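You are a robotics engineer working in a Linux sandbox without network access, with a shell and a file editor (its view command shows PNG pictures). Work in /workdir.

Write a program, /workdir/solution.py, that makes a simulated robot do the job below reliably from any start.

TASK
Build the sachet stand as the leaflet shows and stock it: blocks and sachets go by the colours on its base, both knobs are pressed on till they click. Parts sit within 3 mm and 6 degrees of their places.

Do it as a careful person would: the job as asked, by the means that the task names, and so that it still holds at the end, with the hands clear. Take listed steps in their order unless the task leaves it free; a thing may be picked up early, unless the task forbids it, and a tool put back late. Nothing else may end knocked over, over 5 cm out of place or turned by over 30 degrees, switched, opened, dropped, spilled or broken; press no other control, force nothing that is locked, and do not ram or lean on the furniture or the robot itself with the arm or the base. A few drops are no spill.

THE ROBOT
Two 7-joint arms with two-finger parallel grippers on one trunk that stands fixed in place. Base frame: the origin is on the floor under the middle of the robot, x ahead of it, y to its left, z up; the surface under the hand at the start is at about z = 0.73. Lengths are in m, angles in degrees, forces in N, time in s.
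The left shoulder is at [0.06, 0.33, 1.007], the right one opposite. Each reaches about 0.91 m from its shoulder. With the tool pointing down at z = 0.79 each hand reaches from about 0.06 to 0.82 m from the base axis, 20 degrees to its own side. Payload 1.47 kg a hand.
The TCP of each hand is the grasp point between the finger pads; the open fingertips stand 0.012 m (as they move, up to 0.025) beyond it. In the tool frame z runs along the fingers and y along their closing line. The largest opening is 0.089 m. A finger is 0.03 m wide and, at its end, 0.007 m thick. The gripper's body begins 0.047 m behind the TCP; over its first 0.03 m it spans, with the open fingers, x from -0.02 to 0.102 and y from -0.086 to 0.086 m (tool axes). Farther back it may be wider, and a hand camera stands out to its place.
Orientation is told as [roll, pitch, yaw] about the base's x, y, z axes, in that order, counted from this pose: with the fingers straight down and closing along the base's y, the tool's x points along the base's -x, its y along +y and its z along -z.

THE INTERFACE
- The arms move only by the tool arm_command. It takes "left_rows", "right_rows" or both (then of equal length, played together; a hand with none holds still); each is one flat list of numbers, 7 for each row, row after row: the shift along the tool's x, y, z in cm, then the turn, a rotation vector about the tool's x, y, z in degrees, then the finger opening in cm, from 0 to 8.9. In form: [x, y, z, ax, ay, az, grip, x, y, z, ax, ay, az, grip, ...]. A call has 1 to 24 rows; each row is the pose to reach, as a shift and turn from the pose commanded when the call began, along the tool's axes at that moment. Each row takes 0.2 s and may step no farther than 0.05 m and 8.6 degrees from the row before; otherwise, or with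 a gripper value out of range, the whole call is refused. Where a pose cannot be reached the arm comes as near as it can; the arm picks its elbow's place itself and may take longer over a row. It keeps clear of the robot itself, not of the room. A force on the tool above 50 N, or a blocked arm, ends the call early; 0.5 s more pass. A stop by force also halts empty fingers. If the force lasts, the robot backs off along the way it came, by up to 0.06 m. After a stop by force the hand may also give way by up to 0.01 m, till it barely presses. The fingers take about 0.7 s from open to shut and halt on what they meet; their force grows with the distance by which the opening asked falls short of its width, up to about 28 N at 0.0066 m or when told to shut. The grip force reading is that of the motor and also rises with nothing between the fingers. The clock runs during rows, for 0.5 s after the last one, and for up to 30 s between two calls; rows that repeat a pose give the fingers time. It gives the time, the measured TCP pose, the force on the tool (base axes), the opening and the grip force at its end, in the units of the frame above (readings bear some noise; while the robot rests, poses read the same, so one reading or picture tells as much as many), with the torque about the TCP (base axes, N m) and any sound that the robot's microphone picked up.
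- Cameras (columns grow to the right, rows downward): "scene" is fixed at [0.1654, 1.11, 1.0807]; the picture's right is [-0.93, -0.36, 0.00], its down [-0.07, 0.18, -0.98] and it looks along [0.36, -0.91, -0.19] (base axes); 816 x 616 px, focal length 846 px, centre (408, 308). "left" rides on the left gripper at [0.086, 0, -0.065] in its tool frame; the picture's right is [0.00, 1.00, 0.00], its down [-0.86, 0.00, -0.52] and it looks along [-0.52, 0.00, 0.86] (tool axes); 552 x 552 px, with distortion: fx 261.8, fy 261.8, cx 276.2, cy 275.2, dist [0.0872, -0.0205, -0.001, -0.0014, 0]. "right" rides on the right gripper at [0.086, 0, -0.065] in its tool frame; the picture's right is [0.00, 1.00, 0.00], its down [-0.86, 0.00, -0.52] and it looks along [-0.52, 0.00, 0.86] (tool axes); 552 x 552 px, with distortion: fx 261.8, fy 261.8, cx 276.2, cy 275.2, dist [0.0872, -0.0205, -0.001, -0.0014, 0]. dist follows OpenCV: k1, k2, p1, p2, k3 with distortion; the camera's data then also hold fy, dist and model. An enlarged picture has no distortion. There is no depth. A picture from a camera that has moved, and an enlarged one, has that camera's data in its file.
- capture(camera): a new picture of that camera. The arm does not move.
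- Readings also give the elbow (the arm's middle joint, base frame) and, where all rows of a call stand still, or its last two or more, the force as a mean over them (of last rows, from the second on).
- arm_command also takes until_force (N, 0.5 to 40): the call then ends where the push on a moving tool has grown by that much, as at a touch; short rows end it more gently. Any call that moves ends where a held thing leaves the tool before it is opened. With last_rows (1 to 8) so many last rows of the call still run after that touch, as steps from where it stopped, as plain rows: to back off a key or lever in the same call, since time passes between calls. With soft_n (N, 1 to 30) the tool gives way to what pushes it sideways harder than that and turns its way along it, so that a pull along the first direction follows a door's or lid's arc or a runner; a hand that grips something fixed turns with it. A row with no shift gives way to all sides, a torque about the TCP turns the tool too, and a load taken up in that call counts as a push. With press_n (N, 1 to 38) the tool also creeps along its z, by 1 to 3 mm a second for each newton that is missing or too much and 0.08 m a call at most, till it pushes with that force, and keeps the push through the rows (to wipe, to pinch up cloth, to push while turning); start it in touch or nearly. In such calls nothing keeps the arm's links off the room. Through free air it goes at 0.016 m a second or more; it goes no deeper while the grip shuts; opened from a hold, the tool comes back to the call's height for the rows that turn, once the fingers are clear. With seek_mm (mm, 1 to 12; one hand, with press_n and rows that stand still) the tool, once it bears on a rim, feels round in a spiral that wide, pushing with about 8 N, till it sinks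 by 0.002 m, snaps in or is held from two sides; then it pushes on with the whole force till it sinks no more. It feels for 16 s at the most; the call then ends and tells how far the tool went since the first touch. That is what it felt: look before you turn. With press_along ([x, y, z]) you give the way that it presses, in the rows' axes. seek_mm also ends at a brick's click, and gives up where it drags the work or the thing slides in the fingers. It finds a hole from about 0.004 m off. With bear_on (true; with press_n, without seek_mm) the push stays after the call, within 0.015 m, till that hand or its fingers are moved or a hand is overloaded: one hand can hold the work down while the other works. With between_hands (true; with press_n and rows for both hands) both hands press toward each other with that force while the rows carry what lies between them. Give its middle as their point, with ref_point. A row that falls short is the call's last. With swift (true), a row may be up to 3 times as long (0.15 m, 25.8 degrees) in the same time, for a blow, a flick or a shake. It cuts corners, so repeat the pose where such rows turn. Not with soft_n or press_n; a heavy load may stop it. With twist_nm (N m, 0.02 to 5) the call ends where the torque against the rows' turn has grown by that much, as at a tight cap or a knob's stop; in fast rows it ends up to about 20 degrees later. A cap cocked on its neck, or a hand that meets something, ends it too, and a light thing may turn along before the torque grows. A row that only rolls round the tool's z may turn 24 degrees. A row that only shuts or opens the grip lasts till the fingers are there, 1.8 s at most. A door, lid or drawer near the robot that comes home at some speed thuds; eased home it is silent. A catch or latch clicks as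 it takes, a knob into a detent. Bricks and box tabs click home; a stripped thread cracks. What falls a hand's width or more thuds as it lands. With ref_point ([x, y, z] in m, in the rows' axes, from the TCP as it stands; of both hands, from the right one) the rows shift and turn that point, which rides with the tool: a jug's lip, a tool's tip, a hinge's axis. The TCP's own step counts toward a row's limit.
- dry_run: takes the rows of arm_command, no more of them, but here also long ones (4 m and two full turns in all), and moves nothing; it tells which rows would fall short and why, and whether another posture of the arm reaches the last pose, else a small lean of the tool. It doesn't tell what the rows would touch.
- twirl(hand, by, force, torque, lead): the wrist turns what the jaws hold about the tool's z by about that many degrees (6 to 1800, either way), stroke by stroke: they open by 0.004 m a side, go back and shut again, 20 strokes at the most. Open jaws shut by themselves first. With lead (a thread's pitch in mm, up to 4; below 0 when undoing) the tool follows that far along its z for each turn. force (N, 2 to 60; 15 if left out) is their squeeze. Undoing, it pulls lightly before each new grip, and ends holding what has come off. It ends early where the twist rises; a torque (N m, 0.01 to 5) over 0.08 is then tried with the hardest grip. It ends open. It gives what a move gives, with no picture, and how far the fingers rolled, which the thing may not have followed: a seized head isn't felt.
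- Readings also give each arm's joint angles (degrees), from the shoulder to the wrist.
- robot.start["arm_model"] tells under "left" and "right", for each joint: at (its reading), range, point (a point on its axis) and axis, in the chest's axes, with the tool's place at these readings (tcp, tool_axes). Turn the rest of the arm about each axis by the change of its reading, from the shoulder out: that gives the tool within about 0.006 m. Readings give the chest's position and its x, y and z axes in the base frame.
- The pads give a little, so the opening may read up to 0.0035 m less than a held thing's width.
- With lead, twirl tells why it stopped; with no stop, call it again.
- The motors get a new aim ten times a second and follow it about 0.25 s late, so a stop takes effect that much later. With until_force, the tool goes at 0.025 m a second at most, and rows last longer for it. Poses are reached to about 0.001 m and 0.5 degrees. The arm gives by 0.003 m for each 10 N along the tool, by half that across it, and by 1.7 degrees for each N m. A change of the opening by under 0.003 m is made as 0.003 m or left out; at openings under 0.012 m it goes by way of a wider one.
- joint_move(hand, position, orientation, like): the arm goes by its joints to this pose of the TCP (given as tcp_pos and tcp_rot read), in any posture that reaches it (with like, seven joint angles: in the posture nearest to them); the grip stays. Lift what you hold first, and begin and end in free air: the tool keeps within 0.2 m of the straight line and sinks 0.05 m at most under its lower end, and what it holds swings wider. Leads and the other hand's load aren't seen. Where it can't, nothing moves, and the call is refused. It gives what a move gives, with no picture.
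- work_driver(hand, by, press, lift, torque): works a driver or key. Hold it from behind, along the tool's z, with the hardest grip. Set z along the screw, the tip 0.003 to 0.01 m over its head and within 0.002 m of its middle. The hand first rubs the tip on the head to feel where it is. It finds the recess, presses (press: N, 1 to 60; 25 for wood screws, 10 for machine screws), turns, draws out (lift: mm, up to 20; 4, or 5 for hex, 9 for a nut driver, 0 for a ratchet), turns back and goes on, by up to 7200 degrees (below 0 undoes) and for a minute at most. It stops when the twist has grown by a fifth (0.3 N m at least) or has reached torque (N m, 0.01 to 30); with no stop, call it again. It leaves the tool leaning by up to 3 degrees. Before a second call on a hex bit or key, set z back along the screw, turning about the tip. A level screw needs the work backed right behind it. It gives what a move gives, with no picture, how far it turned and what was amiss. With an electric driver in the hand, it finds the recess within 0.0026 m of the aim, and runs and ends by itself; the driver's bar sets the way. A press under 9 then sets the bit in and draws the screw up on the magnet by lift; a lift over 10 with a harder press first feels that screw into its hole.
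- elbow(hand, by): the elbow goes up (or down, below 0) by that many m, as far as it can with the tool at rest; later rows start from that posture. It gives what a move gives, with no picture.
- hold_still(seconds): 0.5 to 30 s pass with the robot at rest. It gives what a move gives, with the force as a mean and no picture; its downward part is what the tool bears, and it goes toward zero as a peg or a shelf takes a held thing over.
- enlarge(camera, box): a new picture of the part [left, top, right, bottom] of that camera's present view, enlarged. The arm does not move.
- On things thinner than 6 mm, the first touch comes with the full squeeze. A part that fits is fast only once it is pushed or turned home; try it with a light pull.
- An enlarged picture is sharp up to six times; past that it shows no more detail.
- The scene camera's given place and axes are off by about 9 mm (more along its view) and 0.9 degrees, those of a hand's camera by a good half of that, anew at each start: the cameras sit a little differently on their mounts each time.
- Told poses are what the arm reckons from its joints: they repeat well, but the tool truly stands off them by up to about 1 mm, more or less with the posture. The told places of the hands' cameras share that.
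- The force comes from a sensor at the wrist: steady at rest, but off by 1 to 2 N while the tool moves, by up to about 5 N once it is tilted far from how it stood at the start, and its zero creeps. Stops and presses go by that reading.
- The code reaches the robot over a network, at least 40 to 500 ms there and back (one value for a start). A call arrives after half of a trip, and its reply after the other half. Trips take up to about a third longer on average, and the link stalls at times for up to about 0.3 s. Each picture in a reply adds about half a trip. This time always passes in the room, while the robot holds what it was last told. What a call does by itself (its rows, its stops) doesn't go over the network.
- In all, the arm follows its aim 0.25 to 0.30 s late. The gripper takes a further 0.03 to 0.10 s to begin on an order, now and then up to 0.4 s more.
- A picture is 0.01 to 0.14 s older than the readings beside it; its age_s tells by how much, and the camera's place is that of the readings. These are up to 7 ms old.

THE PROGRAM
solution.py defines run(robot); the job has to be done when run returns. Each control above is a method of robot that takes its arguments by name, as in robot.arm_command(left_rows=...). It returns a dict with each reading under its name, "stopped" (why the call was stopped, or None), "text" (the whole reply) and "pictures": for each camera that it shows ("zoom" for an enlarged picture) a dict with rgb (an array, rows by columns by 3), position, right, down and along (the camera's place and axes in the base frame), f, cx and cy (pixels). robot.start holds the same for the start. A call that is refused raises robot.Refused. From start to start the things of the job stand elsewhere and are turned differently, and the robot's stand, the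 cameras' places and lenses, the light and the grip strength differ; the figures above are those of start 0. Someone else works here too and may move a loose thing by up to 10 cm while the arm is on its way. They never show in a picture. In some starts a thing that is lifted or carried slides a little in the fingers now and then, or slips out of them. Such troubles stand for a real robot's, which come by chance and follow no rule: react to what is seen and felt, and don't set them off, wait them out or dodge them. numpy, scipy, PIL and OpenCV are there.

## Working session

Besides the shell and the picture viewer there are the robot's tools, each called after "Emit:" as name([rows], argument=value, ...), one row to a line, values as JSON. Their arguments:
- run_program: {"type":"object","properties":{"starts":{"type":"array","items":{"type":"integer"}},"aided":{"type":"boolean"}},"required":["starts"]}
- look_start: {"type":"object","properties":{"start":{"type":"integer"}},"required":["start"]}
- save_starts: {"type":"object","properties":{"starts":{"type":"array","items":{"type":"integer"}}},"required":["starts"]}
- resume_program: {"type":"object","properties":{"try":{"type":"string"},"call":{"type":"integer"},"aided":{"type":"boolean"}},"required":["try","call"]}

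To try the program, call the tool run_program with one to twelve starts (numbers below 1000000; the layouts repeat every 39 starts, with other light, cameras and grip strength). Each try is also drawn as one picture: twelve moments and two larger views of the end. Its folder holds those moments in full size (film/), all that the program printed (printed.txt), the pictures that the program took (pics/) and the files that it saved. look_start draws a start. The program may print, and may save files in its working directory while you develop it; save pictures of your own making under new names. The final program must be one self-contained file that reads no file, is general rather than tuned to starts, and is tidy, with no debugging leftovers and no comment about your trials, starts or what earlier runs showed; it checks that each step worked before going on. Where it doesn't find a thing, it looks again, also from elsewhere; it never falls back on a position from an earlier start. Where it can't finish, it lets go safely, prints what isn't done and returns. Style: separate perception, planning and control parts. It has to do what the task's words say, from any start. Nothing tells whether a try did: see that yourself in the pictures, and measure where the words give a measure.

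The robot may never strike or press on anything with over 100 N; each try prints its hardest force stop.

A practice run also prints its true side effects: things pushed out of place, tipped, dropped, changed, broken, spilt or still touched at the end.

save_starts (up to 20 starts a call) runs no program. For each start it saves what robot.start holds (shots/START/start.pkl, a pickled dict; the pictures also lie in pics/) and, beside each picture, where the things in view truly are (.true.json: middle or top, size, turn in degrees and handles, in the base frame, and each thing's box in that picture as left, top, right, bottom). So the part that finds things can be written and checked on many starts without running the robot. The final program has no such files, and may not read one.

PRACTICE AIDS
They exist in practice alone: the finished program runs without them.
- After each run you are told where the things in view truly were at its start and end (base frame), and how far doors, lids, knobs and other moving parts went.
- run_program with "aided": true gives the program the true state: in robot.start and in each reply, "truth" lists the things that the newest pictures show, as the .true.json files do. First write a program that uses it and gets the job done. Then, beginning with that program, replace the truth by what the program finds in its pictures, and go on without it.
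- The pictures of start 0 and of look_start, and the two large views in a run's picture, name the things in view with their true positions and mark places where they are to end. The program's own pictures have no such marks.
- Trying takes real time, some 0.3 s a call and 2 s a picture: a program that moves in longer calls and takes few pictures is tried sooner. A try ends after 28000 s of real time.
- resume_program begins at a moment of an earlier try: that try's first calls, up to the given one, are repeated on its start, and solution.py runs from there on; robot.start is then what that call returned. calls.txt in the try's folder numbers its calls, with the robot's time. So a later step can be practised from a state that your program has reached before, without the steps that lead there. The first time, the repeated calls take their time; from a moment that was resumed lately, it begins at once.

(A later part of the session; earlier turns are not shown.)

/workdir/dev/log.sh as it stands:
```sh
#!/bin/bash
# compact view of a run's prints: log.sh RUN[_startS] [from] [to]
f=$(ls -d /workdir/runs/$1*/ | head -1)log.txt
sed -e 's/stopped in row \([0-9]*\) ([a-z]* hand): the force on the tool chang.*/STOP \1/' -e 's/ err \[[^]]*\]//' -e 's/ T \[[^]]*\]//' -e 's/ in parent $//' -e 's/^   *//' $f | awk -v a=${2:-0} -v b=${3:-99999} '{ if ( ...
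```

Emit:
run_program(starts=[26,27,28,29,30,31,32,33,34,35,36,37])

```text
start 26: the program ran to its end; ended at 832 s after 484 calls; force stops 0; side effects: none; picture: runs/031_start26/film.png
truly, at the start (base frame, m): stand base middle [0.654, 0.043, 0.738], turned -100.0 degrees; end board middle [0.577, 0.272, 0.816], turned 0.0 degrees; side rail middle [0.645, 0.348, 0.755], turned 0.0 degrees; end board middle [0.713, 0.272, 0.816], turned 0.0 degrees; side rail middle [0.645, 0.31, 0.755], turned 0.0 degrees; top bar middle [0.535, 0.05, 0.736], turned -90.0 degrees; drinks sign middle [0.645, 0.234, 0.758], turned 0.0 degrees; sachet block middle [0.814, -0.162, 0.748], turned -75.0 degrees; lime sachet middle [0.63, -0.235, 0.775], turned -90.0 degrees; lime sachet middle [0.732, -0.235, 0.775], turned -90.0 degrees; sachet block middle [0.491, -0.145, 0.748], turned -69.0 degrees; cherry sachet middle [0.559, -0.235, 0.775], turned -90.0 degrees; cherry sachet middle [0.661, -0.235, 0.775], turned -90.0 degrees; sachet block middle [0.663, -0.139, 0.748], turned 2.0 degrees; plum sachet middle [0.593, -0.235, 0.775], turned -90.0 degrees; plum sachet middle [0.695, -0.235, 0.775], turned -90.0 degrees
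truly, at the end (base frame, m): stand base middle [0.654, 0.043, 0.738], turned -100.0 degrees; end board middle [0.635, -0.061, 0.817], turned -10.0 degrees; side rail middle [0.612, 0.05, 0.766], turned 80.0 degrees; end board middle [0.672, 0.146, 0.817], turned -10.0 degrees; side rail middle [0.695, 0.035, 0.766], turned -100.0 degrees; top bar middle [0.654, 0.042, 0.877], turned -100.0 degrees; drinks sign middle [0.654, 0.042, 0.898], turned -100.0 degrees; sachet block middle [0.666, 0.107, 0.759], turned -10.0 degrees; lime sachet middle [0.664, 0.095, 0.786], turned 170.0 degrees; lime sachet middle [0.668, 0.119, 0.786], turned 170.0 degrees; sachet block middle [0.654, 0.043, 0.759], turned -10.0 degrees; cherry sachet middle [0.652, 0.03, 0.786], turned 170.0 degrees; cherry sachet middle [0.656, 0.055, 0.786], turned 170.0 degrees; sachet block middle [0.643, -0.023, 0.759], turned -10.0 degrees; plum sachet middle [0.64, -0.035, 0.786], turned -10.0 degrees; plum sachet middle [0.646, -0.011, 0.786], turned 170.0 degrees
END calls 484 sim 831.7 real 1087 waiting 515 | fitted 17

start 27: the program ran to its end; ended at 998 s after 487 calls; force stops 0; side effects: none; picture: runs/031_start27/film.png
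truly, at the start (base frame, m): stand base middle [0.679, 0.072, 0.738], turned -89.0 degrees; end board middle [0.577, 0.272, 0.816], turned 0.0 degrees; side rail middle [0.645, 0.348, 0.755], turned 0.0 degrees; end board middle [0.713, 0.272, 0.816], turned 0.0 degrees; side rail middle [0.645, 0.31, 0.755], turned 0.0 degrees; top bar middle [0.549, 0.073, 0.736], turned -97.0 degrees; drinks sign middle [0.645, 0.234, 0.758], turned 0.0 degrees; sachet block middle [0.771, -0.139, 0.748], turned -4.0 degrees; lime sachet middle [0.63, -0.235, 0.775], turned -90.0 degrees; lime sachet middle [0.732, -0.235, 0.775], turned -90.0 degrees; sachet block middle [0.523, -0.115, 0.748], turned 121.0 degrees; cherry sachet middle [0.559, -0.235, 0.775], turned -90.0 degrees; cherry sachet middle [0.661, -0.235, 0.775], turned -90.0 degrees; sachet block middle [0.658, -0.147, 0.748], turned 11.0 degrees; plum sachet middle [0.593, -0.235, 0.775], turned -90.0 degrees; plum sachet middle [0.695, -0.235, 0.775], turned -90.0 degrees
truly, at the end (base frame, m): stand base middle [0.679, 0.071, 0.738], turned -89.0 degrees; end board middle [0.682, -0.034, 0.817], turned 1.0 degrees; side rail middle [0.637, 0.07, 0.766], turned -89.0 degrees; end board middle [0.677, 0.176, 0.817], turned 1.0 degrees; side rail middle [0.721, 0.072, 0.766], turned -89.0 degrees; top bar middle [0.679, 0.071, 0.877], turned -88.0 degrees; drinks sign middle [0.679, 0.071, 0.898], turned -88.0 degrees; sachet block middle [0.678, 0.138, 0.759], turned 1.0 degrees; lime sachet middle [0.677, 0.126, 0.786], turned -179.0 degrees; lime sachet middle [0.678, 0.153, 0.786], turned -179.0 degrees; sachet block middle [0.679, 0.071, 0.759], turned -179.0 degrees; cherry sachet middle [0.679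, 0.057, 0.786], turned -178.0 degrees; cherry sachet middle [0.68, 0.084, 0.786], turned -178.0 degrees; sachet block middle [0.681, 0.005, 0.759], turned -179.0 degrees; plum sachet middle [0.682, -0.009, 0.786], turned -179.0 degrees; plum sachet middle [0.681, 0.018, 0.786], turned -179.0 degrees
END calls 487 sim 998.0 real 1169 waiting 558 | fitted 17

start 28: the program ran to its end; ended at 937 s after 502 calls; force stops 0; side effects: none; picture: runs/031_start28/film.png
truly, at the start (base frame, m): stand base middle [0.659, 0.003, 0.738], turned -97.0 degrees; end board middle [0.577, 0.222, 0.816], turned 0.0 degrees; side rail middle [0.645, 0.298, 0.755], turned 0.0 degrees; end board middle [0.713, 0.222, 0.816], turned 0.0 degrees; side rail middle [0.645, 0.26, 0.755], turned 0.0 degrees; top bar middle [0.534, -0.001, 0.736], turned -92.0 degrees; drinks sign middle [0.645, 0.184, 0.758], turned 0.0 degrees; sachet block middle [0.8, -0.223, 0.748], turned -91.0 degrees; lime sachet middle [0.63, -0.285, 0.775], turned -90.0 degrees; lime sachet middle [0.732, -0.285, 0.775], turned -90.0 degrees; sachet block middle [0.484, -0.242, 0.748], turned -66.0 degrees; cherry sachet middle [0.559, -0.285, 0.775], turned -90.0 degrees; cherry sachet middle [0.661, -0.285, 0.775], turned -90.0 degrees; sachet block middle [0.589, -0.185, 0.748], turned -14.0 degrees; plum sachet middle [0.593, -0.285, 0.775], turned -90.0 degrees; plum sachet middle [0.695, -0.285, 0.775], turned -90.0 degrees
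truly, at the end (base frame, m): stand base middle [0.659, 0.003, 0.738], turned -97.0 degrees; end board middle [0.646, -0.101, 0.817], turned -7.0 degrees; side rail middle [0.617, 0.008, 0.766], turned -97.0 degrees; end board middle [0.672, 0.107, 0.817], turned -7.0 degrees; side rail middle [0.7, -0.002, 0.766], turned -97.0 degrees; top bar middle [0.658, 0.003, 0.877], turned -97.0 degrees; drinks sign middle [0.658, 0.003, 0.898], turned -98.0 degrees; sachet block middle [0.668, 0.068, 0.759], turned -7.0 degrees; lime sachet middle [0.668, 0.056, 0.786], turned 173.0 degrees; lime sachet middle [0.671, 0.083, 0.786], turned 173.0 degrees; sachet block middle [0.66, 0.004, 0.759], turned -7.0 degrees; cherry sachet middle [0.657, -0.011, 0.786], turned 173.0 degrees; cherry sachet middle [0.661, 0.016, 0.786], turned 173.0 degrees; sachet block middle [0.651, -0.062, 0.759], turned -7.0 degrees; plum sachet middle [0.649, -0.074, 0.786], turned -7.0 degrees; plum sachet middle [0.653, -0.05, 0.786], turned 173.0 degrees
the sign does not sit right; END calls 502 sim 937.2 real 1063 waiting 567 | fitted 17

start 29: the program ran to its end; ended at 861 s after 535 calls; force stops 0; side effects: none; picture: runs/031_start29/film.png
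truly, at the start (base frame, m): stand base middle [0.57, -0.05, 0.738], turned -90.0 degrees; end board middle [0.477, 0.172, 0.816], turned 0.0 degrees; side rail middle [0.545, 0.248, 0.755], turned 0.0 degrees; end board middle [0.613, 0.172, 0.816], turned 0.0 degrees; side rail middle [0.545, 0.21, 0.755], turned 0.0 degrees; top bar middle [0.381, -0.079, 0.736], turned -99.0 degrees; drinks sign middle [0.545, 0.134, 0.758], turned 0.0 degrees; sachet block middle [0.716, -0.178, 0.748], turned 73.0 degrees; lime sachet middle [0.529, -0.335, 0.775], turned -90.0 degrees; lime sachet middle [0.631, -0.335, 0.775], turned -90.0 degrees; sachet block middle [0.467, -0.121, 0.748], turned 103.0 degrees; cherry sachet middle [0.459, -0.335, 0.775], turned -90.0 degrees; cherry sachet middle [0.561, -0.335, 0.775], turned -90.0 degrees; sachet block middle [0.556, -0.233, 0.748], turned -144.0 degrees; plum sachet middle [0.493, -0.335, 0.775], turned -90.0 degrees; plum sachet middle [0.595, -0.335, 0.775], turned -90.0 degrees
truly, at the end (base frame, m): stand base middle [0.57, -0.05, 0.738], turned -90.0 degrees; end board middle [0.57, -0.155, 0.817], turned 0.0 degrees; side rail middle [0.528, -0.051, 0.766], turned -90.0 degrees; end board middle [0.57, 0.055, 0.817], turned 0.0 degrees; side rail middle [0.611, -0.05, 0.766], turned -90.0 degrees; top bar middle [0.569, -0.05, 0.877], turned 90.0 degrees; drinks sign middle [0.57, -0.051, 0.898], turned -90.0 degrees; sachet block middle [0.57, 0.016, 0.759], turned -180.0 degrees; lime sachet middle [0.57, 0.001, 0.786], turned 0.0 degrees; lime sachet middle [0.57, 0.028, 0.786], turned 0.0 degrees; sachet block middle [0.57, -0.05, 0.759], turned -179.0 degrees; cherry sachet middle [0.57, -0.062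, 0.786], turned 1.0 degrees; cherry sachet middle [0.57, -0.035, 0.786], turned 1.0 degrees; sachet block middle [0.571, -0.116, 0.759], turned 0.0 degrees; plum sachet middle [0.571, -0.13, 0.786], turned 0.0 degrees; plum sachet middle [0.571, -0.103, 0.786], turned 0.0 degrees
the top bar is not where it was; the sign does not sit right; END calls 535 sim 861.4 real 997 waiting 546 | fitted 17

start 30: the program ran to its end; ended at 938 s after 564 calls; force stops 0; side effects: none; picture: runs/031_start30/film.png
truly, at the start (base frame, m): stand base middle [0.579, -0.048, 0.738], turned -82.0 degrees; end board middle [0.477, 0.172, 0.816], turned 0.0 degrees; side rail middle [0.545, 0.248, 0.755], turned 0.0 degrees; end board middle [0.613, 0.172, 0.816], turned 0.0 degrees; side rail middle [0.545, 0.21, 0.755], turned 0.0 degrees; top bar middle [0.427, -0.091, 0.736], turned -67.0 degrees; drinks sign middle [0.545, 0.134, 0.758], turned 0.0 degrees; sachet block middle [0.676, -0.234, 0.748], turned -166.0 degrees; lime sachet middle [0.53, -0.335, 0.775], turned -90.0 degrees; lime sachet middle [0.632, -0.335, 0.775], turned -90.0 degrees; sachet block middle [0.389, -0.306, 0.748], turned 117.0 degrees; cherry sachet middle [0.459, -0.335, 0.775], turned -90.0 degrees; cherry sachet middle [0.561, -0.335, 0.775], turned -90.0 degrees; sachet block middle [0.568, -0.233, 0.748], turned -3.0 degrees; plum sachet middle [0.493, -0.335, 0.775], turned -90.0 degrees; plum sachet middle [0.595, -0.335, 0.775], turned -90.0 degrees
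truly, at the end (base frame, m): stand base middle [0.579, -0.048, 0.738], turned -82.0 degrees; end board middle [0.594, -0.152, 0.817], turned 8.0 degrees; side rail middle [0.538, -0.054, 0.766], turned -82.0 degrees; end board middle [0.564, 0.056, 0.817], turned -172.0 degrees; side rail middle [0.62, -0.042, 0.766], turned -82.0 degrees; top bar middle [0.579, -0.048, 0.877], turned -82.0 degrees; drinks sign middle [0.579, -0.049, 0.898], turned -81.0 degrees; sachet block middle [0.57, 0.018, 0.759], turned 8.0 degrees; lime sachet middle [0.571, 0.005, 0.786], turned 8.0 degrees; lime sachet middle [0.569, 0.03, 0.786], turned 8.0 degrees; sachet block middle [0.579, -0.048, 0.759], turned -171.0 degrees; cherry sachet middle [0.581, -0.059, 0.786], turned -171.0 degrees; cherry sachet middle [0.579, -0.036, 0.786], turned 9.0 degrees; sachet block middle [0.589, -0.113, 0.759], turned 9.0 degrees; plum sachet middle [0.592, -0.127, 0.786], turned 8.0 degrees; plum sachet middle [0.588, -0.101, 0.786], turned 9.0 degrees
the end board slipped out of the fingers; the end board does not go in; END calls 564 sim 938.0 real 1020 waiting 603 | fitted 17

start 31: the program ran to its end; ended at 692 s after 454 calls; force stops 0; side effects: none; picture: runs/031_start31/film.png
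truly, at the start (base frame, m): stand base middle [0.556, -0.045, 0.738], turned -96.0 degrees; end board middle [0.477, 0.172, 0.816], turned 0.0 degrees; side rail middle [0.545, 0.248, 0.755], turned 0.0 degrees; end board middle [0.613, 0.172, 0.816], turned 0.0 degrees; side rail middle [0.545, 0.21, 0.755], turned 0.0 degrees; top bar middle [0.438, -0.076, 0.736], turned 85.0 degrees; drinks sign middle [0.545, 0.134, 0.758], turned 0.0 degrees; sachet block middle [0.696, -0.238, 0.748], turned -104.0 degrees; lime sachet middle [0.53, -0.335, 0.775], turned -90.0 degrees; lime sachet middle [0.632, -0.335, 0.775], turned -90.0 degrees; sachet block middle [0.384, -0.266, 0.748], turned -103.0 degrees; cherry sachet middle [0.459, -0.335, 0.775], turned -90.0 degrees; cherry sachet middle [0.561, -0.335, 0.775], turned -90.0 degrees; sachet block middle [0.603, -0.242, 0.748], turned 0.0 degrees; plum sachet middle [0.493, -0.335, 0.775], turned -90.0 degrees; plum sachet middle [0.595, -0.335, 0.775], turned -90.0 degrees
truly, at the end (base frame, m): stand base middle [0.556, -0.045, 0.738], turned -96.0 degrees; end board middle [0.544, -0.149, 0.817], turned -6.0 degrees; side rail middle [0.514, -0.041, 0.766], turned -96.0 degrees; end board middle [0.568, 0.059, 0.817], turned -6.0 degrees; side rail middle [0.597, -0.05, 0.766], turned -96.0 degrees; top bar middle [0.556, -0.045, 0.877], turned 84.0 degrees; drinks sign middle [0.555, -0.045, 0.898], turned -96.0 degrees; sachet block middle [0.564, 0.021, 0.759], turned -6.0 degrees; lime sachet middle [0.563, 0.009, 0.786], turned -6.0 degrees; lime sachet middle [0.566, 0.034, 0.786], turned -6.0 degrees; sachet block middle [0.557, -0.044, 0.759], turned -6.0 degrees; cherry sachet middle [0.556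, -0.059, 0.786], turned -6.0 degrees; cherry sachet middle [0.559, -0.032, 0.786], turned -6.0 degrees; sachet block middle [0.549, -0.11, 0.759], turned -6.0 degrees; plum sachet middle [0.548, -0.125, 0.786], turned -6.0 degrees; plum sachet middle [0.551, -0.098, 0.786], turned -6.0 degrees
END calls 454 sim 692.2 real 872 waiting 465 | fitted 17

start 32: the program ran to its end; ended at 881 s after 478 calls; force stops 0; side effects: none; picture: runs/031_start32/film.png
truly, at the start (base frame, m): stand base middle [0.598, -0.004, 0.738], turned -82.0 degrees; end board middle [0.527, 0.222, 0.816], turned 0.0 degrees; side rail middle [0.595, 0.298, 0.755], turned 0.0 degrees; end board middle [0.663, 0.222, 0.816], turned 0.0 degrees; side rail middle [0.595, 0.26, 0.755], turned 0.0 degrees; top bar middle [0.474, 0.02, 0.736], turned -93.0 degrees; drinks sign middle [0.595, 0.184, 0.758], turned 0.0 degrees; sachet block middle [0.73, -0.177, 0.748], turned -56.0 degrees; lime sachet middle [0.58, -0.285, 0.775], turned -90.0 degrees; lime sachet middle [0.682, -0.285, 0.775], turned -90.0 degrees; sachet block middle [0.468, -0.168, 0.748], turned -97.0 degrees; cherry sachet middle [0.509, -0.285, 0.775], turned -90.0 degrees; cherry sachet middle [0.611, -0.285, 0.775], turned -90.0 degrees; sachet block middle [0.582, -0.183, 0.748], turned -3.0 degrees; plum sachet middle [0.543, -0.285, 0.775], turned -90.0 degrees; plum sachet middle [0.645, -0.285, 0.775], turned -90.0 degrees
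truly, at the end (base frame, m): stand base middle [0.598, -0.004, 0.738], turned -82.0 degrees; end board middle [0.613, -0.107, 0.817], turned 8.0 degrees; side rail middle [0.556, -0.01, 0.766], turned -81.0 degrees; end board middle [0.582, 0.101, 0.817], turned 8.0 degrees; side rail middle [0.639, 0.003, 0.766], turned -81.0 degrees; top bar middle [0.598, -0.003, 0.877], turned -81.0 degrees; drinks sign middle [0.598, -0.004, 0.898], turned -81.0 degrees; sachet block middle [0.588, 0.062, 0.759], turned 9.0 degrees; lime sachet middle [0.591, 0.048, 0.786], turned 9.0 degrees; lime sachet middle [0.586, 0.076, 0.786], turned -171.0 degrees; sachet block middle [0.598, -0.004, 0.759], turned 9.0 degrees; cherry sachet middle [0.6, -0.015, 0.786], turned 9.0 degrees; cherry sachet middle [0.597, 0.009, 0.786], turned -171.0 degrees; sachet block middle [0.608, -0.069, 0.759], turned -172.0 degrees; plum sachet middle [0.611, -0.082, 0.786], turned 9.0 degrees; plum sachet middle [0.606, -0.055, 0.786], turned 8.0 degrees
END calls 478 sim 880.8 real 1101 waiting 531 | fitted 17

start 33: the program ran to its end; ended at 774 s after 500 calls; force stops 0; side effects: none; picture: runs/031_start33/film.png
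truly, at the start (base frame, m): stand base middle [0.611, 0.05, 0.738], turned -95.0 degrees; end board middle [0.477, 0.272, 0.816], turned 0.0 degrees; side rail middle [0.545, 0.348, 0.755], turned 0.0 degrees; end board middle [0.613, 0.272, 0.816], turned 0.0 degrees; side rail middle [0.545, 0.31, 0.755], turned 0.0 degrees; top bar middle [0.444, 0.035, 0.736], turned -104.0 degrees; drinks sign middle [0.545, 0.234, 0.758], turned 0.0 degrees; sachet block middle [0.699, -0.17, 0.748], turned -20.0 degrees; lime sachet middle [0.53, -0.235, 0.775], turned -90.0 degrees; lime sachet middle [0.632, -0.235, 0.775], turned -90.0 degrees; sachet block middle [0.463, -0.132, 0.748], turned 0.0 degrees; cherry sachet middle [0.459, -0.235, 0.775], turned -90.0 degrees; cherry sachet middle [0.561, -0.235, 0.775], turned -90.0 degrees; sachet block middle [0.576, -0.137, 0.748], turned 86.0 degrees; plum sachet middle [0.493, -0.235, 0.775], turned -90.0 degrees; plum sachet middle [0.595, -0.235, 0.775], turned -90.0 degrees
truly, at the end (base frame, m): stand base middle [0.611, 0.05, 0.738], turned -95.0 degrees; end board middle [0.602, -0.055, 0.817], turned -5.0 degrees; side rail middle [0.569, 0.053, 0.766], turned -95.0 degrees; end board middle [0.62, 0.154, 0.817], turned -5.0 degrees; side rail middle [0.653, 0.046, 0.766], turned -95.0 degrees; top bar middle [0.611, 0.049, 0.877], turned -95.0 degrees; drinks sign middle [0.611, 0.049, 0.898], turned -94.0 degrees; sachet block middle [0.617, 0.116, 0.759], turned -4.0 degrees; lime sachet middle [0.616, 0.103, 0.786], turned 176.0 degrees; lime sachet middle [0.619, 0.13, 0.786], turned 176.0 degrees; sachet block middle [0.611, 0.05, 0.759], turned -4.0 degrees; cherry sachet middle [0.61, 0.036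, 0.786], turned 176.0 degrees; cherry sachet middle [0.612, 0.062, 0.786], turned -4.0 degrees; sachet block middle [0.606, -0.016, 0.759], turned 175.0 degrees; plum sachet middle [0.604, -0.03, 0.786], turned -4.0 degrees; plum sachet middle [0.607, -0.004, 0.786], turned -5.0 degrees
the blue block is not where it was; END calls 500 sim 774.1 real 982 waiting 540 | fitted 17

start 34: the program ran to its end; ended at 810 s after 461 calls; force stops 0; side effects: none; picture: runs/031_start34/film.png
truly, at the start (base frame, m): stand base middle [0.558, -0.091, 0.738], turned -94.0 degrees; end board middle [0.477, 0.122, 0.816], turned 0.0 degrees; side rail middle [0.545, 0.198, 0.755], turned 0.0 degrees; end board middle [0.613, 0.122, 0.816], turned 0.0 degrees; side rail middle [0.545, 0.16, 0.755], turned 0.0 degrees; top bar middle [0.398, -0.034, 0.736], turned -76.0 degrees; drinks sign middle [0.545, 0.084, 0.758], turned 0.0 degrees; sachet block middle [0.653, -0.274, 0.748], turned -12.0 degrees; lime sachet middle [0.53, -0.385, 0.775], turned -90.0 degrees; lime sachet middle [0.632, -0.385, 0.775], turned -90.0 degrees; sachet block middle [0.44, -0.259, 0.748], turned 68.0 degrees; cherry sachet middle [0.459, -0.385, 0.775], turned -90.0 degrees; cherry sachet middle [0.561, -0.385, 0.775], turned -90.0 degrees; sachet block middle [0.536, -0.277, 0.748], turned 2.0 degrees; plum sachet middle [0.493, -0.385, 0.775], turned -90.0 degrees; plum sachet middle [0.595, -0.385, 0.775], turned -90.0 degrees
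truly, at the end (base frame, m): stand base middle [0.558, -0.091, 0.738], turned -94.0 degrees; end board middle [0.565, 0.014, 0.817], turned -4.0 degrees; side rail middle [0.516, -0.088, 0.766], turned -94.0 degrees; end board middle [0.551, -0.196, 0.817], turned -4.0 degrees; side rail middle [0.599, -0.093, 0.766], turned -94.0 degrees; top bar middle [0.558, -0.091, 0.877], turned -94.0 degrees; drinks sign middle [0.557, -0.09, 0.898], turned -94.0 degrees; sachet block middle [0.562, -0.025, 0.759], turned -3.0 degrees; lime sachet middle [0.562, -0.039, 0.786], turned 176.0 degrees; lime sachet middle [0.563, -0.013, 0.786], turned -3.0 degrees; sachet block middle [0.557, -0.091, 0.759], turned 176.0 degrees; cherry sachet middle [0.557, -0.106, 0.786], turned -4.0 degrees; cherry sachet middle [0.558, -0.076, 0.786], turned -4.0 degrees; sachet block middle [0.554, -0.156, 0.759], turned -3.0 degrees; plum sachet middle [0.553, -0.171, 0.786], turned -3.0 degrees; plum sachet middle [0.555, -0.145, 0.786], turned -3.0 degrees
END calls 461 sim 809.9 real 913 waiting 505 | fitted 17

start 35: the program ran to its end; ended at 951 s after 503 calls; force stops 0; side effects: none; picture: runs/031_start35/film.png
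truly, at the start (base frame, m): stand base middle [0.578, -0.044, 0.738], turned -88.0 degrees; end board middle [0.527, 0.172, 0.816], turned 0.0 degrees; side rail middle [0.595, 0.248, 0.755], turned 0.0 degrees; end board middle [0.663, 0.172, 0.816], turned 0.0 degrees; side rail middle [0.595, 0.21, 0.755], turned 0.0 degrees; top bar middle [0.43, 0.093, 0.736], turned 92.0 degrees; drinks sign middle [0.595, 0.134, 0.758], turned 0.0 degrees; sachet block middle [0.777, -0.304, 0.748], turned -16.0 degrees; lime sachet middle [0.579, -0.335, 0.775], turned -90.0 degrees; lime sachet middle [0.681, -0.335, 0.775], turned -90.0 degrees; sachet block middle [0.439, -0.144, 0.748], turned -129.0 degrees; cherry sachet middle [0.509, -0.335, 0.775], turned -90.0 degrees; cherry sachet middle [0.611, -0.335, 0.775], turned -90.0 degrees; sachet block middle [0.689, -0.195, 0.748], turned 80.0 degrees; plum sachet middle [0.543, -0.335, 0.775], turned -90.0 degrees; plum sachet middle [0.645, -0.335, 0.775], turned -90.0 degrees
truly, at the end (base frame, m): stand base middle [0.578, -0.044, 0.738], turned -88.0 degrees; end board middle [0.582, -0.149, 0.817], turned 2.0 degrees; side rail middle [0.536, -0.045, 0.766], turned -88.0 degrees; end board middle [0.574, 0.061, 0.817], turned 2.0 degrees; side rail middle [0.62, -0.042, 0.766], turned -88.0 degrees; top bar middle [0.578, -0.044, 0.877], turned 92.0 degrees; drinks sign middle [0.578, -0.044, 0.898], turned 92.0 degrees; sachet block middle [0.576, 0.022, 0.759], turned 2.0 degrees; lime sachet middle [0.577, 0.009, 0.786], turned 2.0 degrees; lime sachet middle [0.575, 0.037, 0.786], turned -178.0 degrees; sachet block middle [0.577, -0.044, 0.759], turned 2.0 degrees; cherry sachet middle [0.578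, -0.059, 0.786], turned 2.0 degrees; cherry sachet middle [0.577, -0.03, 0.786], turned 2.0 degrees; sachet block middle [0.581, -0.11, 0.759], turned -178.0 degrees; plum sachet middle [0.582, -0.122, 0.786], turned 2.0 degrees; plum sachet middle [0.581, -0.096, 0.786], turned 2.0 degrees
the knob does not sit right; END calls 503 sim 950.7 real 1008 waiting 576 | fitted 17

start 36: the program ran to its end; ended at 865 s after 537 calls; force stops 0; side effects: none; picture: runs/031_start36/film.png
truly, at the start (base frame, m): stand base middle [0.512, -0.084, 0.738], turned -83.0 degrees; end board middle [0.427, 0.122, 0.816], turned 0.0 degrees; side rail middle [0.495, 0.198, 0.755], turned 0.0 degrees; end board middle [0.563, 0.122, 0.816], turned 0.0 degrees; side rail middle [0.495, 0.16, 0.755], turned 0.0 degrees; top bar middle [0.364, -0.077, 0.736], turned -92.0 degrees; drinks sign middle [0.495, 0.084, 0.758], turned 0.0 degrees; sachet block middle [0.653, -0.396, 0.748], turned 99.0 degrees; lime sachet middle [0.48, -0.385, 0.775], turned -90.0 degrees; lime sachet middle [0.582, -0.385, 0.775], turned -90.0 degrees; sachet block middle [0.376, -0.266, 0.748], turned -124.0 degrees; cherry sachet middle [0.409, -0.385, 0.775], turned -90.0 degrees; cherry sachet middle [0.511, -0.385, 0.775], turned -90.0 degrees; sachet block middle [0.556, -0.266, 0.748], turned 3.0 degrees; plum sachet middle [0.443, -0.385, 0.775], turned -90.0 degrees; plum sachet middle [0.545, -0.385, 0.775], turned -90.0 degrees
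truly, at the end (base frame, m): stand base middle [0.512, -0.084, 0.738], turned -83.0 degrees; end board middle [0.499, 0.02, 0.817], turned 7.0 degrees; side rail middle [0.47, -0.09, 0.766], turned -83.0 degrees; end board middle [0.525, -0.189, 0.817], turned 7.0 degrees; side rail middle [0.554, -0.079, 0.766], turned -83.0 degrees; top bar middle [0.512, -0.084, 0.877], turned -83.0 degrees; drinks sign middle [0.514, -0.085, 0.899], turned -83.0 degrees; sachet block middle [0.504, -0.018, 0.759], turned -173.0 degrees; lime sachet middle [0.506, -0.03, 0.786], turned 7.0 degrees; lime sachet middle [0.503, -0.006, 0.786], turned 7.0 degrees; sachet block middle [0.513, -0.085, 0.759], turned 7.0 degrees; cherry sachet middle [0.514, -0.097, 0.786], turned 7.0 degrees; cherry sachet middle [0.511, -0.073, 0.786], turned -173.0 degrees; sachet block middle [0.521, -0.15, 0.759], turned -173.0 degrees; plum sachet middle [0.522, -0.162, 0.786], turned 7.0 degrees; plum sachet middle [0.519, -0.135, 0.786], turned 7.0 degrees
the top bar does not sit right; the sign does not sit right; END calls 537 sim 865.0 real 1062 waiting 551 | fitted 17

start 37: the program ran to its end; ended at 769 s after 461 calls; force stops 0; side effects: none; picture: runs/031_start37/film.png
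truly, at the start (base frame, m): stand base middle [0.61, 0.123, 0.738], turned -93.0 degrees; end board middle [0.477, 0.322, 0.816], turned 0.0 degrees; side rail middle [0.545, 0.398, 0.755], turned 0.0 degrees; end board middle [0.613, 0.322, 0.816], turned 0.0 degrees; side rail middle [0.545, 0.36, 0.755], turned 0.0 degrees; top bar middle [0.435, 0.111, 0.736], turned -92.0 degrees; drinks sign middle [0.545, 0.284, 0.758], turned 0.0 degrees; sachet block middle [0.699, -0.084, 0.748], turned 77.0 degrees; lime sachet middle [0.53, -0.185, 0.775], turned -90.0 degrees; lime sachet middle [0.632, -0.185, 0.775], turned -90.0 degrees; sachet block middle [0.429, -0.088, 0.748], turned 26.0 degrees; cherry sachet middle [0.459, -0.185, 0.775], turned -90.0 degrees; cherry sachet middle [0.561, -0.185, 0.775], turned -90.0 degrees; sachet block middle [0.576, -0.068, 0.748], turned 4.0 degrees; plum sachet middle [0.493, -0.185, 0.775], turned -90.0 degrees; plum sachet middle [0.595, -0.185, 0.775], turned -90.0 degrees
truly, at the end (base frame, m): stand base middle [0.61, 0.123, 0.738], turned -93.0 degrees; end board middle [0.605, 0.017, 0.817], turned -3.0 degrees; side rail middle [0.652, 0.12, 0.766], turned -93.0 degrees; end board middle [0.614, 0.227, 0.817], turned -3.0 degrees; side rail middle [0.568, 0.124, 0.766], turned -93.0 degrees; top bar middle [0.609, 0.122, 0.877], turned -93.0 degrees; drinks sign middle [0.609, 0.122, 0.898], turned 88.0 degrees; sachet block middle [0.613, 0.189, 0.759], turned -3.0 degrees; lime sachet middle [0.612, 0.177, 0.786], turned 177.0 degrees; lime sachet middle [0.613, 0.203, 0.786], turned -3.0 degrees; sachet block middle [0.611, 0.123, 0.759], turned -3.0 degrees; cherry sachet middle [0.61, 0.108,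 0.786], turned 177.0 degrees; cherry sachet middle [0.612, 0.138, 0.786], turned 177.0 degrees; sachet block middle [0.607, 0.057, 0.759], turned -3.0 degrees; plum sachet middle [0.607, 0.043, 0.786], turned 177.0 degrees; plum sachet middle [0.608, 0.069, 0.786], turned 177.0 degrees
END calls 461 sim 769.3 real 885 waiting 494 | fitted 17
```

```bash
cd /workdir; for s in 28 29 35 36; do echo "== $s"; grep -B7 -A4 "sit right" runs/031_start$s/log.txt | grep -v "fit_.*measure" | sed -e 's/base:.*\(sign:[^ ]*\).*/\1/' -e 's/drift.*//' | cut -c1-170; done; grep -c "heard.*snap" runs/031_*/log.txt | tr '\n' ' '
```

```text
== 28
   #444 831s l [659.   12.6 938.3] F [0.1, 0.4, 0.4] w 0.004  
      miss (-0.1 -1.0 13.0 | 0.3 -0.1 -0.1) hold (-0.2 -0.6 -0.7 | 0.2 -0.1 0.3) 
   #449 841s l [660.2  10.7 925.5] F [0.1, 0.3, 0.8] w 0.004 STOP 16  
      low (1.3 0.1 0.1 | -0.0 0.2 -0.1)
   fit_454_inspect 0.8s sign:422/0.81
      at (658.6 2.4 875.1 | -3.7 3.9 -97.2) in parent (-1.2 0.6 145.1 | 0.2 -7.5 179.5)
the sign does not sit right
-- #454 844s search sign from [660.56   2.25 898.56] (0.0s)
   fit_474_recover 6.7s  True
      at (657.6 3.1 875.1 | -3.8 4.5 -96.6) in parent 
== #474 871s sign right tilt 26 w4 bite 26 at (13 0 52) z(-0.42 0.00 -0.91) open 22 cost 3.1 sites 2 (0.0s)
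== 29
   #477 777s l [569.7 -48.7 933.2] F [-0.4, -0.4, -0.3] w 0.004  
      miss (1.1 0.1 12.3 | -0.2 -0.2 -0.3) hold (0.2 -0.6 -1.5 | -0.0 0.1 0.5) 
   #482 783s l [569.1 -49.1 921.5] F [0.1, -0.5, 0.6] w 0.004 STOP 16  
      low (1.3 -0.4 0.6 | -0.2 -0.0 -0.3)
   fit_487_inspect 0.7s sign:425/0.82
      at (569.1 -50.2 875.1 | -3.5 3.3 -90.2) in parent (-1.1 1.3 145.1 | 0.2 -6.8 179.5)
the sign does not sit right
-- #487 786s search sign from [570.83 -50.19 898.54] (0.0s)
   fit_510_recover 9.5s  True
      at (568.6 -50.3 875.0 | 3.5 3.3 89.9) in parent 
== #510 819s sign right tilt 4 w4 bite 26 at (0 0 45) z(-0.00 0.00 -1.00) open 22 cost 1.0 sites 2 (0.0s)
== 35
      miss (-0.4 0.2 18.5 | 0.1 0.1 -0.0) hold (-0.9 0.0 1.2 | 0.1 -0.8 0.0) 
   #388 754s r [ 573.9 -147.5  923.6] F [-0.3, -0.7, -0.5] w 0.0259 STOP 11  
      low (-0.5 0.3 11.1 | -0.0 0.2 0.1)
   #389 756s r [ 574.9 -148.3  918.2] F [-0.1, -1.1, 0.2] w 0.0256 STOP 5 ( 
      low (0.3 -0.6 5.7 | 0.1 0.1 0.1)
   fit_394_inspect 1.2s base:278/0.67 end_board:245/0.90 end_board:251/0.88 side_rail:66/0.89 side_rail:341/0.93 red_block:26/0.96 green_block:18/0.94 blue_block:34/0.94 
      at (583.2 -148.4 893.4 | -6.5 1.3 -27.8) in parent (-105.5 -0.9 163.4 | -4.2 6.7 -119.7)
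the knob does not sit right
-- #394 760s search knob from [ 583.75 -147.33  903.84] (0.0s)
   fit_414_recover 8.4s  True
      at (582.0 -148.3 891.0 | -22.6 -2.1 -168.0) in parent 
== #414 785s knob right tilt 5 w26 bite 14 at (-7 0 31) z(-0.17 0.00 -0.98) open 44 cost 3.0 sites 2 (12.5s)
== 36
   #351 573s r [511.8 -89.5 929.7] F [-0.5, -0.5, -0.9] w 0.03  
      miss (-0.2 0.7 31.4 | -0.2 -0.2 0.3) hold (0.6 -0.2 -0.9 | -0.9 0.3 -0.3) 
   #358 587s r [512.3 -88.6 897.5] F [-0.3, -0.5, 3.1] w 0.03  
      low (0.2 0.1 -0.8 | -0.2 0.8 -0.2)
   fit_363_inspect 1.0s base:389/0.86 end_board:476/0.87 end_board:321/0.77 side_rail:160/0.92 side_rail:555/0.97 red_block:23/0.65 green_block:12/0.50 blue_block:26/0.77
      at (513.7 -88.5 893.2 | -0.6 0.9 97.3) in parent (-4.0 -1.4 163.2 | 0.3 1.0 0.1)
the top bar does not sit right
-- #363 590s search top bar from [513.7  -88.35 899.15] (0.0s)
   fit_381_recover 19.8s  True
      at (519.6 -143.9 867.6 | -26.4 22.1 94.3) in parent 
== #381 608s top bar left tilt 26 w30 bite 10 at (-2 0 27) z(0.09 -0.00 -1.00) open 48 cost 2.5 sites 2 (0.2s)
--
   #505 814s l [507.8 -43.6 933.6] F [-0.3, 0.4, 0.5] w 0.0041  
      miss (-0.0 -0.3 12.4 | -0.1 0.2 -0.1) hold (0.2 -0.4 -1.4 | 0.7 0.1 0.2) 
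   #510 820s l [507.9 -43.9 921.8] F [-0.2, 0.5, 1.2] w 0.0041 STOP 16  
      low (0.5 -0.1 0.8 | 0.1 -0.0 -0.2)
   fit_515_inspect 1.1s sign:423/0.82
      at (512.6 -85.1 875.4 | -3.6 3.0 -83.3) in parent (-1.5 0.9 145.4 | 0.2 -6.8 179.3)
the sign does not sit right
-- #515 823s search sign from [514.32 -84.79 898.83] (0.0s)
   fit_536_recover 6.7s  True
      at (512.9 -84.7 875.3 | -2.9 2.8 -83.0) in parent 
fitted: sign
runs/031_start26/log.txt:2 runs/031_start27/log.txt:2 runs/031_start28/log.txt:2 runs/031_start29/log.txt:2 runs/031_start30/log.txt:2 runs/031_start31/log.txt:2 runs/031_start32/log.txt:2 runs/031_start33/log.txt:2 runs/031_start34/log.txt:2 runs/031_start35/log.txt:2 runs/031_start36/log.txt:2 runs/031_start37/log.txt:2 
```

```bash
cd /workdir && ls runs/031_start36/film | tr '\n' ' '; cat runs/031_start36/printed.txt | head -5 | cut -c1-300; dev/log.sh 031_start30 245 345 | sed -e 's/base:.*\(end_board:[^ ]*\).*/\1/' -e 's/base (.*//' | cut -c1-190
```

```text
00_0s.png 01_28s.png 02_93s.png 03_121s.png 04_155s.png 05_216s.png 06_288s.png 07_358s.png 08_448s.png 09_561s.png 10_739s.png 11_865s.png the top bar does not sit right; the sign does not sit right; END calls 537 sim 865.0 real 1062 waiting 551 | fitted 17
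#245 431s r [570.4  30.8 825.5] F [-0.1, -0.3, 0.2] w 0.0062 STOP 22  
low (-0.7 -0.1 0.7 | -0.1 0.3 0.2)
fit_250_inspect 2.0s base:710/0.94 green_sachet:489/0.94 red_block:193/0.97 green_block:570/0.98 blue_block:86/0.97 True
at (567.5 31.8 745.7 | -0.4 -1.7 -171.6) in parent (80.3 0.0 15.7 | 1.1 0.6 90.1)
fitted: green sachet
== #250 434s end board left tilt 25 w6 bite 52 at (-6 0 131) z(0.42 -0.00 -0.91) open 24 cost 2.2 sites 2 (1.5s)
fit_255_locate 0.8s rack_of_boards:290/0.60 sign:120/0.93 end_board:105/0.85 end_board:139/0.96 side_rail:159/0.99 side_rail:178/0.98 True
at (477.6 171.9 734.9 | 0.0 -0.1 0.1) in parent (-68.1 -18.9 5.0 | 0.1 -0.1 0.0)
fit_257_locate 1.0s rack_of_boards:255/0.64 sign:120/0.88 end_board:140/0.88 end_board:134/0.97 side_rail:135/1.00 side_rail:175/0.98 True
at (477.1 171.8 734.9 | 0.1 -0.1 -0.0) in parent (-68.1 -18.5 5.0 | 0.1 -0.1 -0.2)
#258 456s l [469.5 172.6 867.7] F [0.9, -0.3, 0.1] w 0.0238  
#259 shut w 5.9 f 26.3 F [ 0.7 -0.2  0.1]
#260 459s l [469.2 172.2 887.5] F [0.5, 0.0, -0.4] w 0.0059  
-- #260 459s insert left tilt 25 open/drop (18, 0) cost 1.1 (0.1s)
fit_264_measure 1.7s end_board:685/0.93
miss (2.2 0.6 36.4 | -0.4 -0.1 0.1) hold (0.1 -0.5 -0.8 | 0.0 -0.1 -0.2) drift (1.0 -0.2 -0.3 | 0.1 -0.0 0.0) (0.5 0.3 0.0 | -0.1 0.1 0.1) 
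#265 467s l [ 586.3 -152.7  881.6] F [0.7, 0.1, -0.2] w 0.0059  
fit_269_measure 3.9s end_board:751/0.95
miss (1.3 -1.2 14.5 | -0.5 -0.1 0.1) hold (0.2 -0.5 -0.4 | 0.0 -0.1 -0.2) drift (0.9 -0.4 -0.2 | 0.0 -0.0 0.0) (0.8 0.1 -0.3 | -0.2 0.0 0.1) 
#270 473s l [ 586.1 -153.4  867.6] F [-0.4, 0.9, 4.3] w 0.0059  
low (0.2 -0.7 0.4 | 0.0 0.3 0.1)
fit_275_inspect 2.0s end_board:689/0.89
at (594.5 -152.1 735.7 | -0.1 0.3 8.3) in parent (-105.4 -0.8 5.7 | 0.2 0.3 -90.0)
fitted: end board
== #275 477s end board left tilt 0 w6 bite 52 at (0 0 135) z(-0.00 0.00 -1.00) open 24 cost 0.7 sites 2 (0.1s)
fit_277_locate 0.8s rack_of_boards:402/0.80 sign:142/0.89 end_board:242/0.98 side_rail:145/0.99 side_rail:221/0.96 True
at (613.2 171.2 734.8 | 0.1 -0.0 -0.4) in parent (68.1 -18.5 5.0 | 0.1 -0.0 -0.4)
fit_279_locate 0.3s rack_of_boards:341/0.88 sign:96/0.83 end_board:169/0.93 side_rail:125/1.00 side_rail:202/0.97 True
at (613.1 171.6 734.7 | 0.1 -0.0 -0.5) in parent (68.3 -18.1 5.0 | 0.2 0.0 -0.4)
#280 488s l [612.4 172.7 870.7] F [1.1, -0.1, 0.3] w 0.0242  
#281 shut w 5.9 f 25.9 F [ 0.9 -0.7  0. ]
#282 491s l [611.8 172.6 890.6] F [0.8, -0.2, -0.7] w 0.0059  
-- #282 491s insert left tilt 0 open/drop (18, 0) cost 0.2 (0.0s)
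#283 493s l [605.4 158.2 999.2] F [0.8, 0.1, 0.2] w 0.0 STOP 5 (left hand): the held thing left the tool; the commanded pose is now the measured o 
the end board slipped out of the fingers
-- #283 493s search end board from [606.75 157.54 943.75] (0.0s)
fit_303_recover 24.1s  True
at (630.5 126.6 751.0 | -70.1 20.8 -15.2)
== #303 511s end board left tilt 15 w14 bite 14 at (0 -15 163) z(0.00 0.87 -0.50) open 32 cost 8.5 sites 2 (0.1s)
fit_305_locate 0.2s end_board:342/0.92 True
at (631.4 125.6 751.2 | -70.2 20.7 -15.0)
fit_307_locate 0.1s end_board:300/0.92 True
at (631.5 125.6 751.3 | -70.2 20.8 -15.1)
#308 526s l [697.4 262.3 814.6] F [0.8, -0.2, -0.1] w 0.0316  
#309 shut w 14.0 f 27.0 F [ 0.8 -0.3 -0.1]
#310 529s l [697.  262.3 834.8] F [0.9, -0.5, -0.3] w 0.014  
-- #310 529s insert left tilt 60 open/drop (26, 0) cost 3.8 (0.2s)
fit_315_measure 1.8s end_board:772/0.89
miss (-2.3 -0.7 36.7 | 0.1 0.4 0.7) hold (-0.6 -0.6 -0.5 | -0.6 0.1 -0.1) drift (-0.2 1.1 -0.8 | -0.1 0.0 -0.0) (0.9 0.4 -1.4 | -0.0 0.1 0.0) 
#316 544s l [560.3  70.6 913.4] F [1.1, -0.4, 0.1] w 0.014  
fit_320_measure 4.8s end_board:884/0.87
miss (1.3 3.2 14.0 | 0.6 0.2 -0.2) hold (-0.5 -0.6 -0.5 | -0.6 -0.0 -0.1) drift (-0.4 0.2 0.1 | -0.1 -0.1 0.0) (-0.0 0.4 -0.8 | -0.1 0.1 0.0) 
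#321 549s l [562.5  71.9 908.9] F [1.1, -0.9, 0.7] w 0.014 STOP 9 ( 
low (-0.7 0.1 9.3 | -0.1 0.0 -0.1)
#322 550s l [562.3  72.2 908.9] F [1.2, -0.7, 1.0] w 0.014 STOP 5 ( 
low (-0.8 -0.7 9.3 | -0.1 0.1 -0.2)
#323 552s l [562.1  72.1 908.9] F [1.3, -1.0, 1.7] w 0.014 STOP 5 ( 
low (-0.5 0.2 9.3 | -0.0 0.1 0.3)
#324 554s l [561.2  72.6 908.9] F [0.7, -0.7, 1.3] w 0.014 STOP 5 ( 
low (0.0 -0.0 9.3 | -0.0 0.1 0.2)
#325 556s l [562.1  71.4 909.1] F [1.3, -0.7, 0.9] w 0.014 STOP 5 ( 
low (0.4 0.7 9.6 | 0.3 -0.2 -0.2)
#326 557s l [561.6  73.4 909. ] F [0.9, -0.9, 1.4] w 0.014 STOP 5 ( 
low (1.0 0.9 9.5 | 0.4 -0.3 -0.1)
#327 559s l [561.1  72.4 908.9] F [1.3, -0.5, 1.3] w 0.014 STOP 5 ( 
low (-0.1 -0.7 9.3 | -0.0 0.1 -0.1)
#328 561s l [561.6  71.2 908.9] F [1.0, -0.6, 1.2] w 0.014 STOP 5 ( 
low (0.5 0.6 9.3 | 0.1 0.1 -0.2)
#329 562s l [561.6  73.4 909. ] F [0.8, -0.4, 1.3] w 0.014 STOP 5 ( 
low (-0.1 1.3 9.5 | 0.4 -0.0 -0.1)
#330 564s l [562.1  71.2 909.1] F [1.0, -0.5, 1.3] w 0.014 STOP 5 ( 
low (-0.2 -1.5 9.4 | -0.3 -0.1 0.3)
fit_335_measure 4.4s end_board:857/0.87
miss (1.8 -5.4 14.7 | -2.3 -0.3 0.4) hold (-0.7 -0.5 -0.5 | -0.4 2.0 -0.3) drift (-0.1 0.2 0.3 | -0.1 -0.1 0.1) (-0.3 0.4 -0.5 | -0.1 0.1 0.1) 
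#336 570s l [562.9  73.1 907.9] F [1.0, -0.7, 1.0] w 0.014 STOP 10  
low (-1.5 0.8 9.2 | 0.4 0.3 -0.1)
#337 572s l [562.6  73.1 907.9] F [1.4, -1.0, 1.4] w 0.014 STOP 5 ( 
low (-1.4 1.5 9.3 | 0.5 0.4 -0.1)
#338 573s l [562.5  72.3 908.3] F [1.2, -0.8, 1.2] w 0.014 STOP 5 ( 
low (0.2 -0.3 9.5 | -0.2 -0.2 -0.0)
#339 575s l [562.2  71.7 908.5] F [0.8, -0.6, 1.4] w 0.014 STOP 5 ( 
low (1.0 0.2 9.7 | -0.1 -0.2 -0.0)
#340 577s l [561.9  73.2 908.1] F [1.0, -0.8, 1.0] w 0.014 STOP 5 ( 
low (0.9 0.1 9.3 | -0.1 -0.3 0.1)
#341 579s l [562.5  71.4 908.3] F [1.1, -0.6, 0.9] w 0.014 STOP 5 ( 
low (0.4 -0.0 9.5 | -0.1 -0.2 -0.0)
#342 580s l [562.2  73.2 908.3] F [0.9, -0.9, 1.5] w 0.014 STOP 5 ( 
low (1.0 -0.4 9.5 | -0.1 -0.3 0.1)
#343 582s l [561.6  74.  908.1] F [0.8, -0.5, 1.4] w 0.014 STOP 6 ( 
low (-0.3 -0.0 9.4 | 0.3 0.1 0.1)
#344 584s l [563.2  71.1 908.1] F [1.0, -1.1, 0.9] w 0.014 STOP 5 ( 
low (-0.8 0.8 9.4 | 0.2 0.1 -0.0)
#345 585s l [562.3  75.1 907.9] F [1.0, -0.8, 1.5] w 0.014 STOP 5 ( 
low (-0.4 -0.2 9.2 | 0.2 0.1 0.0)
```

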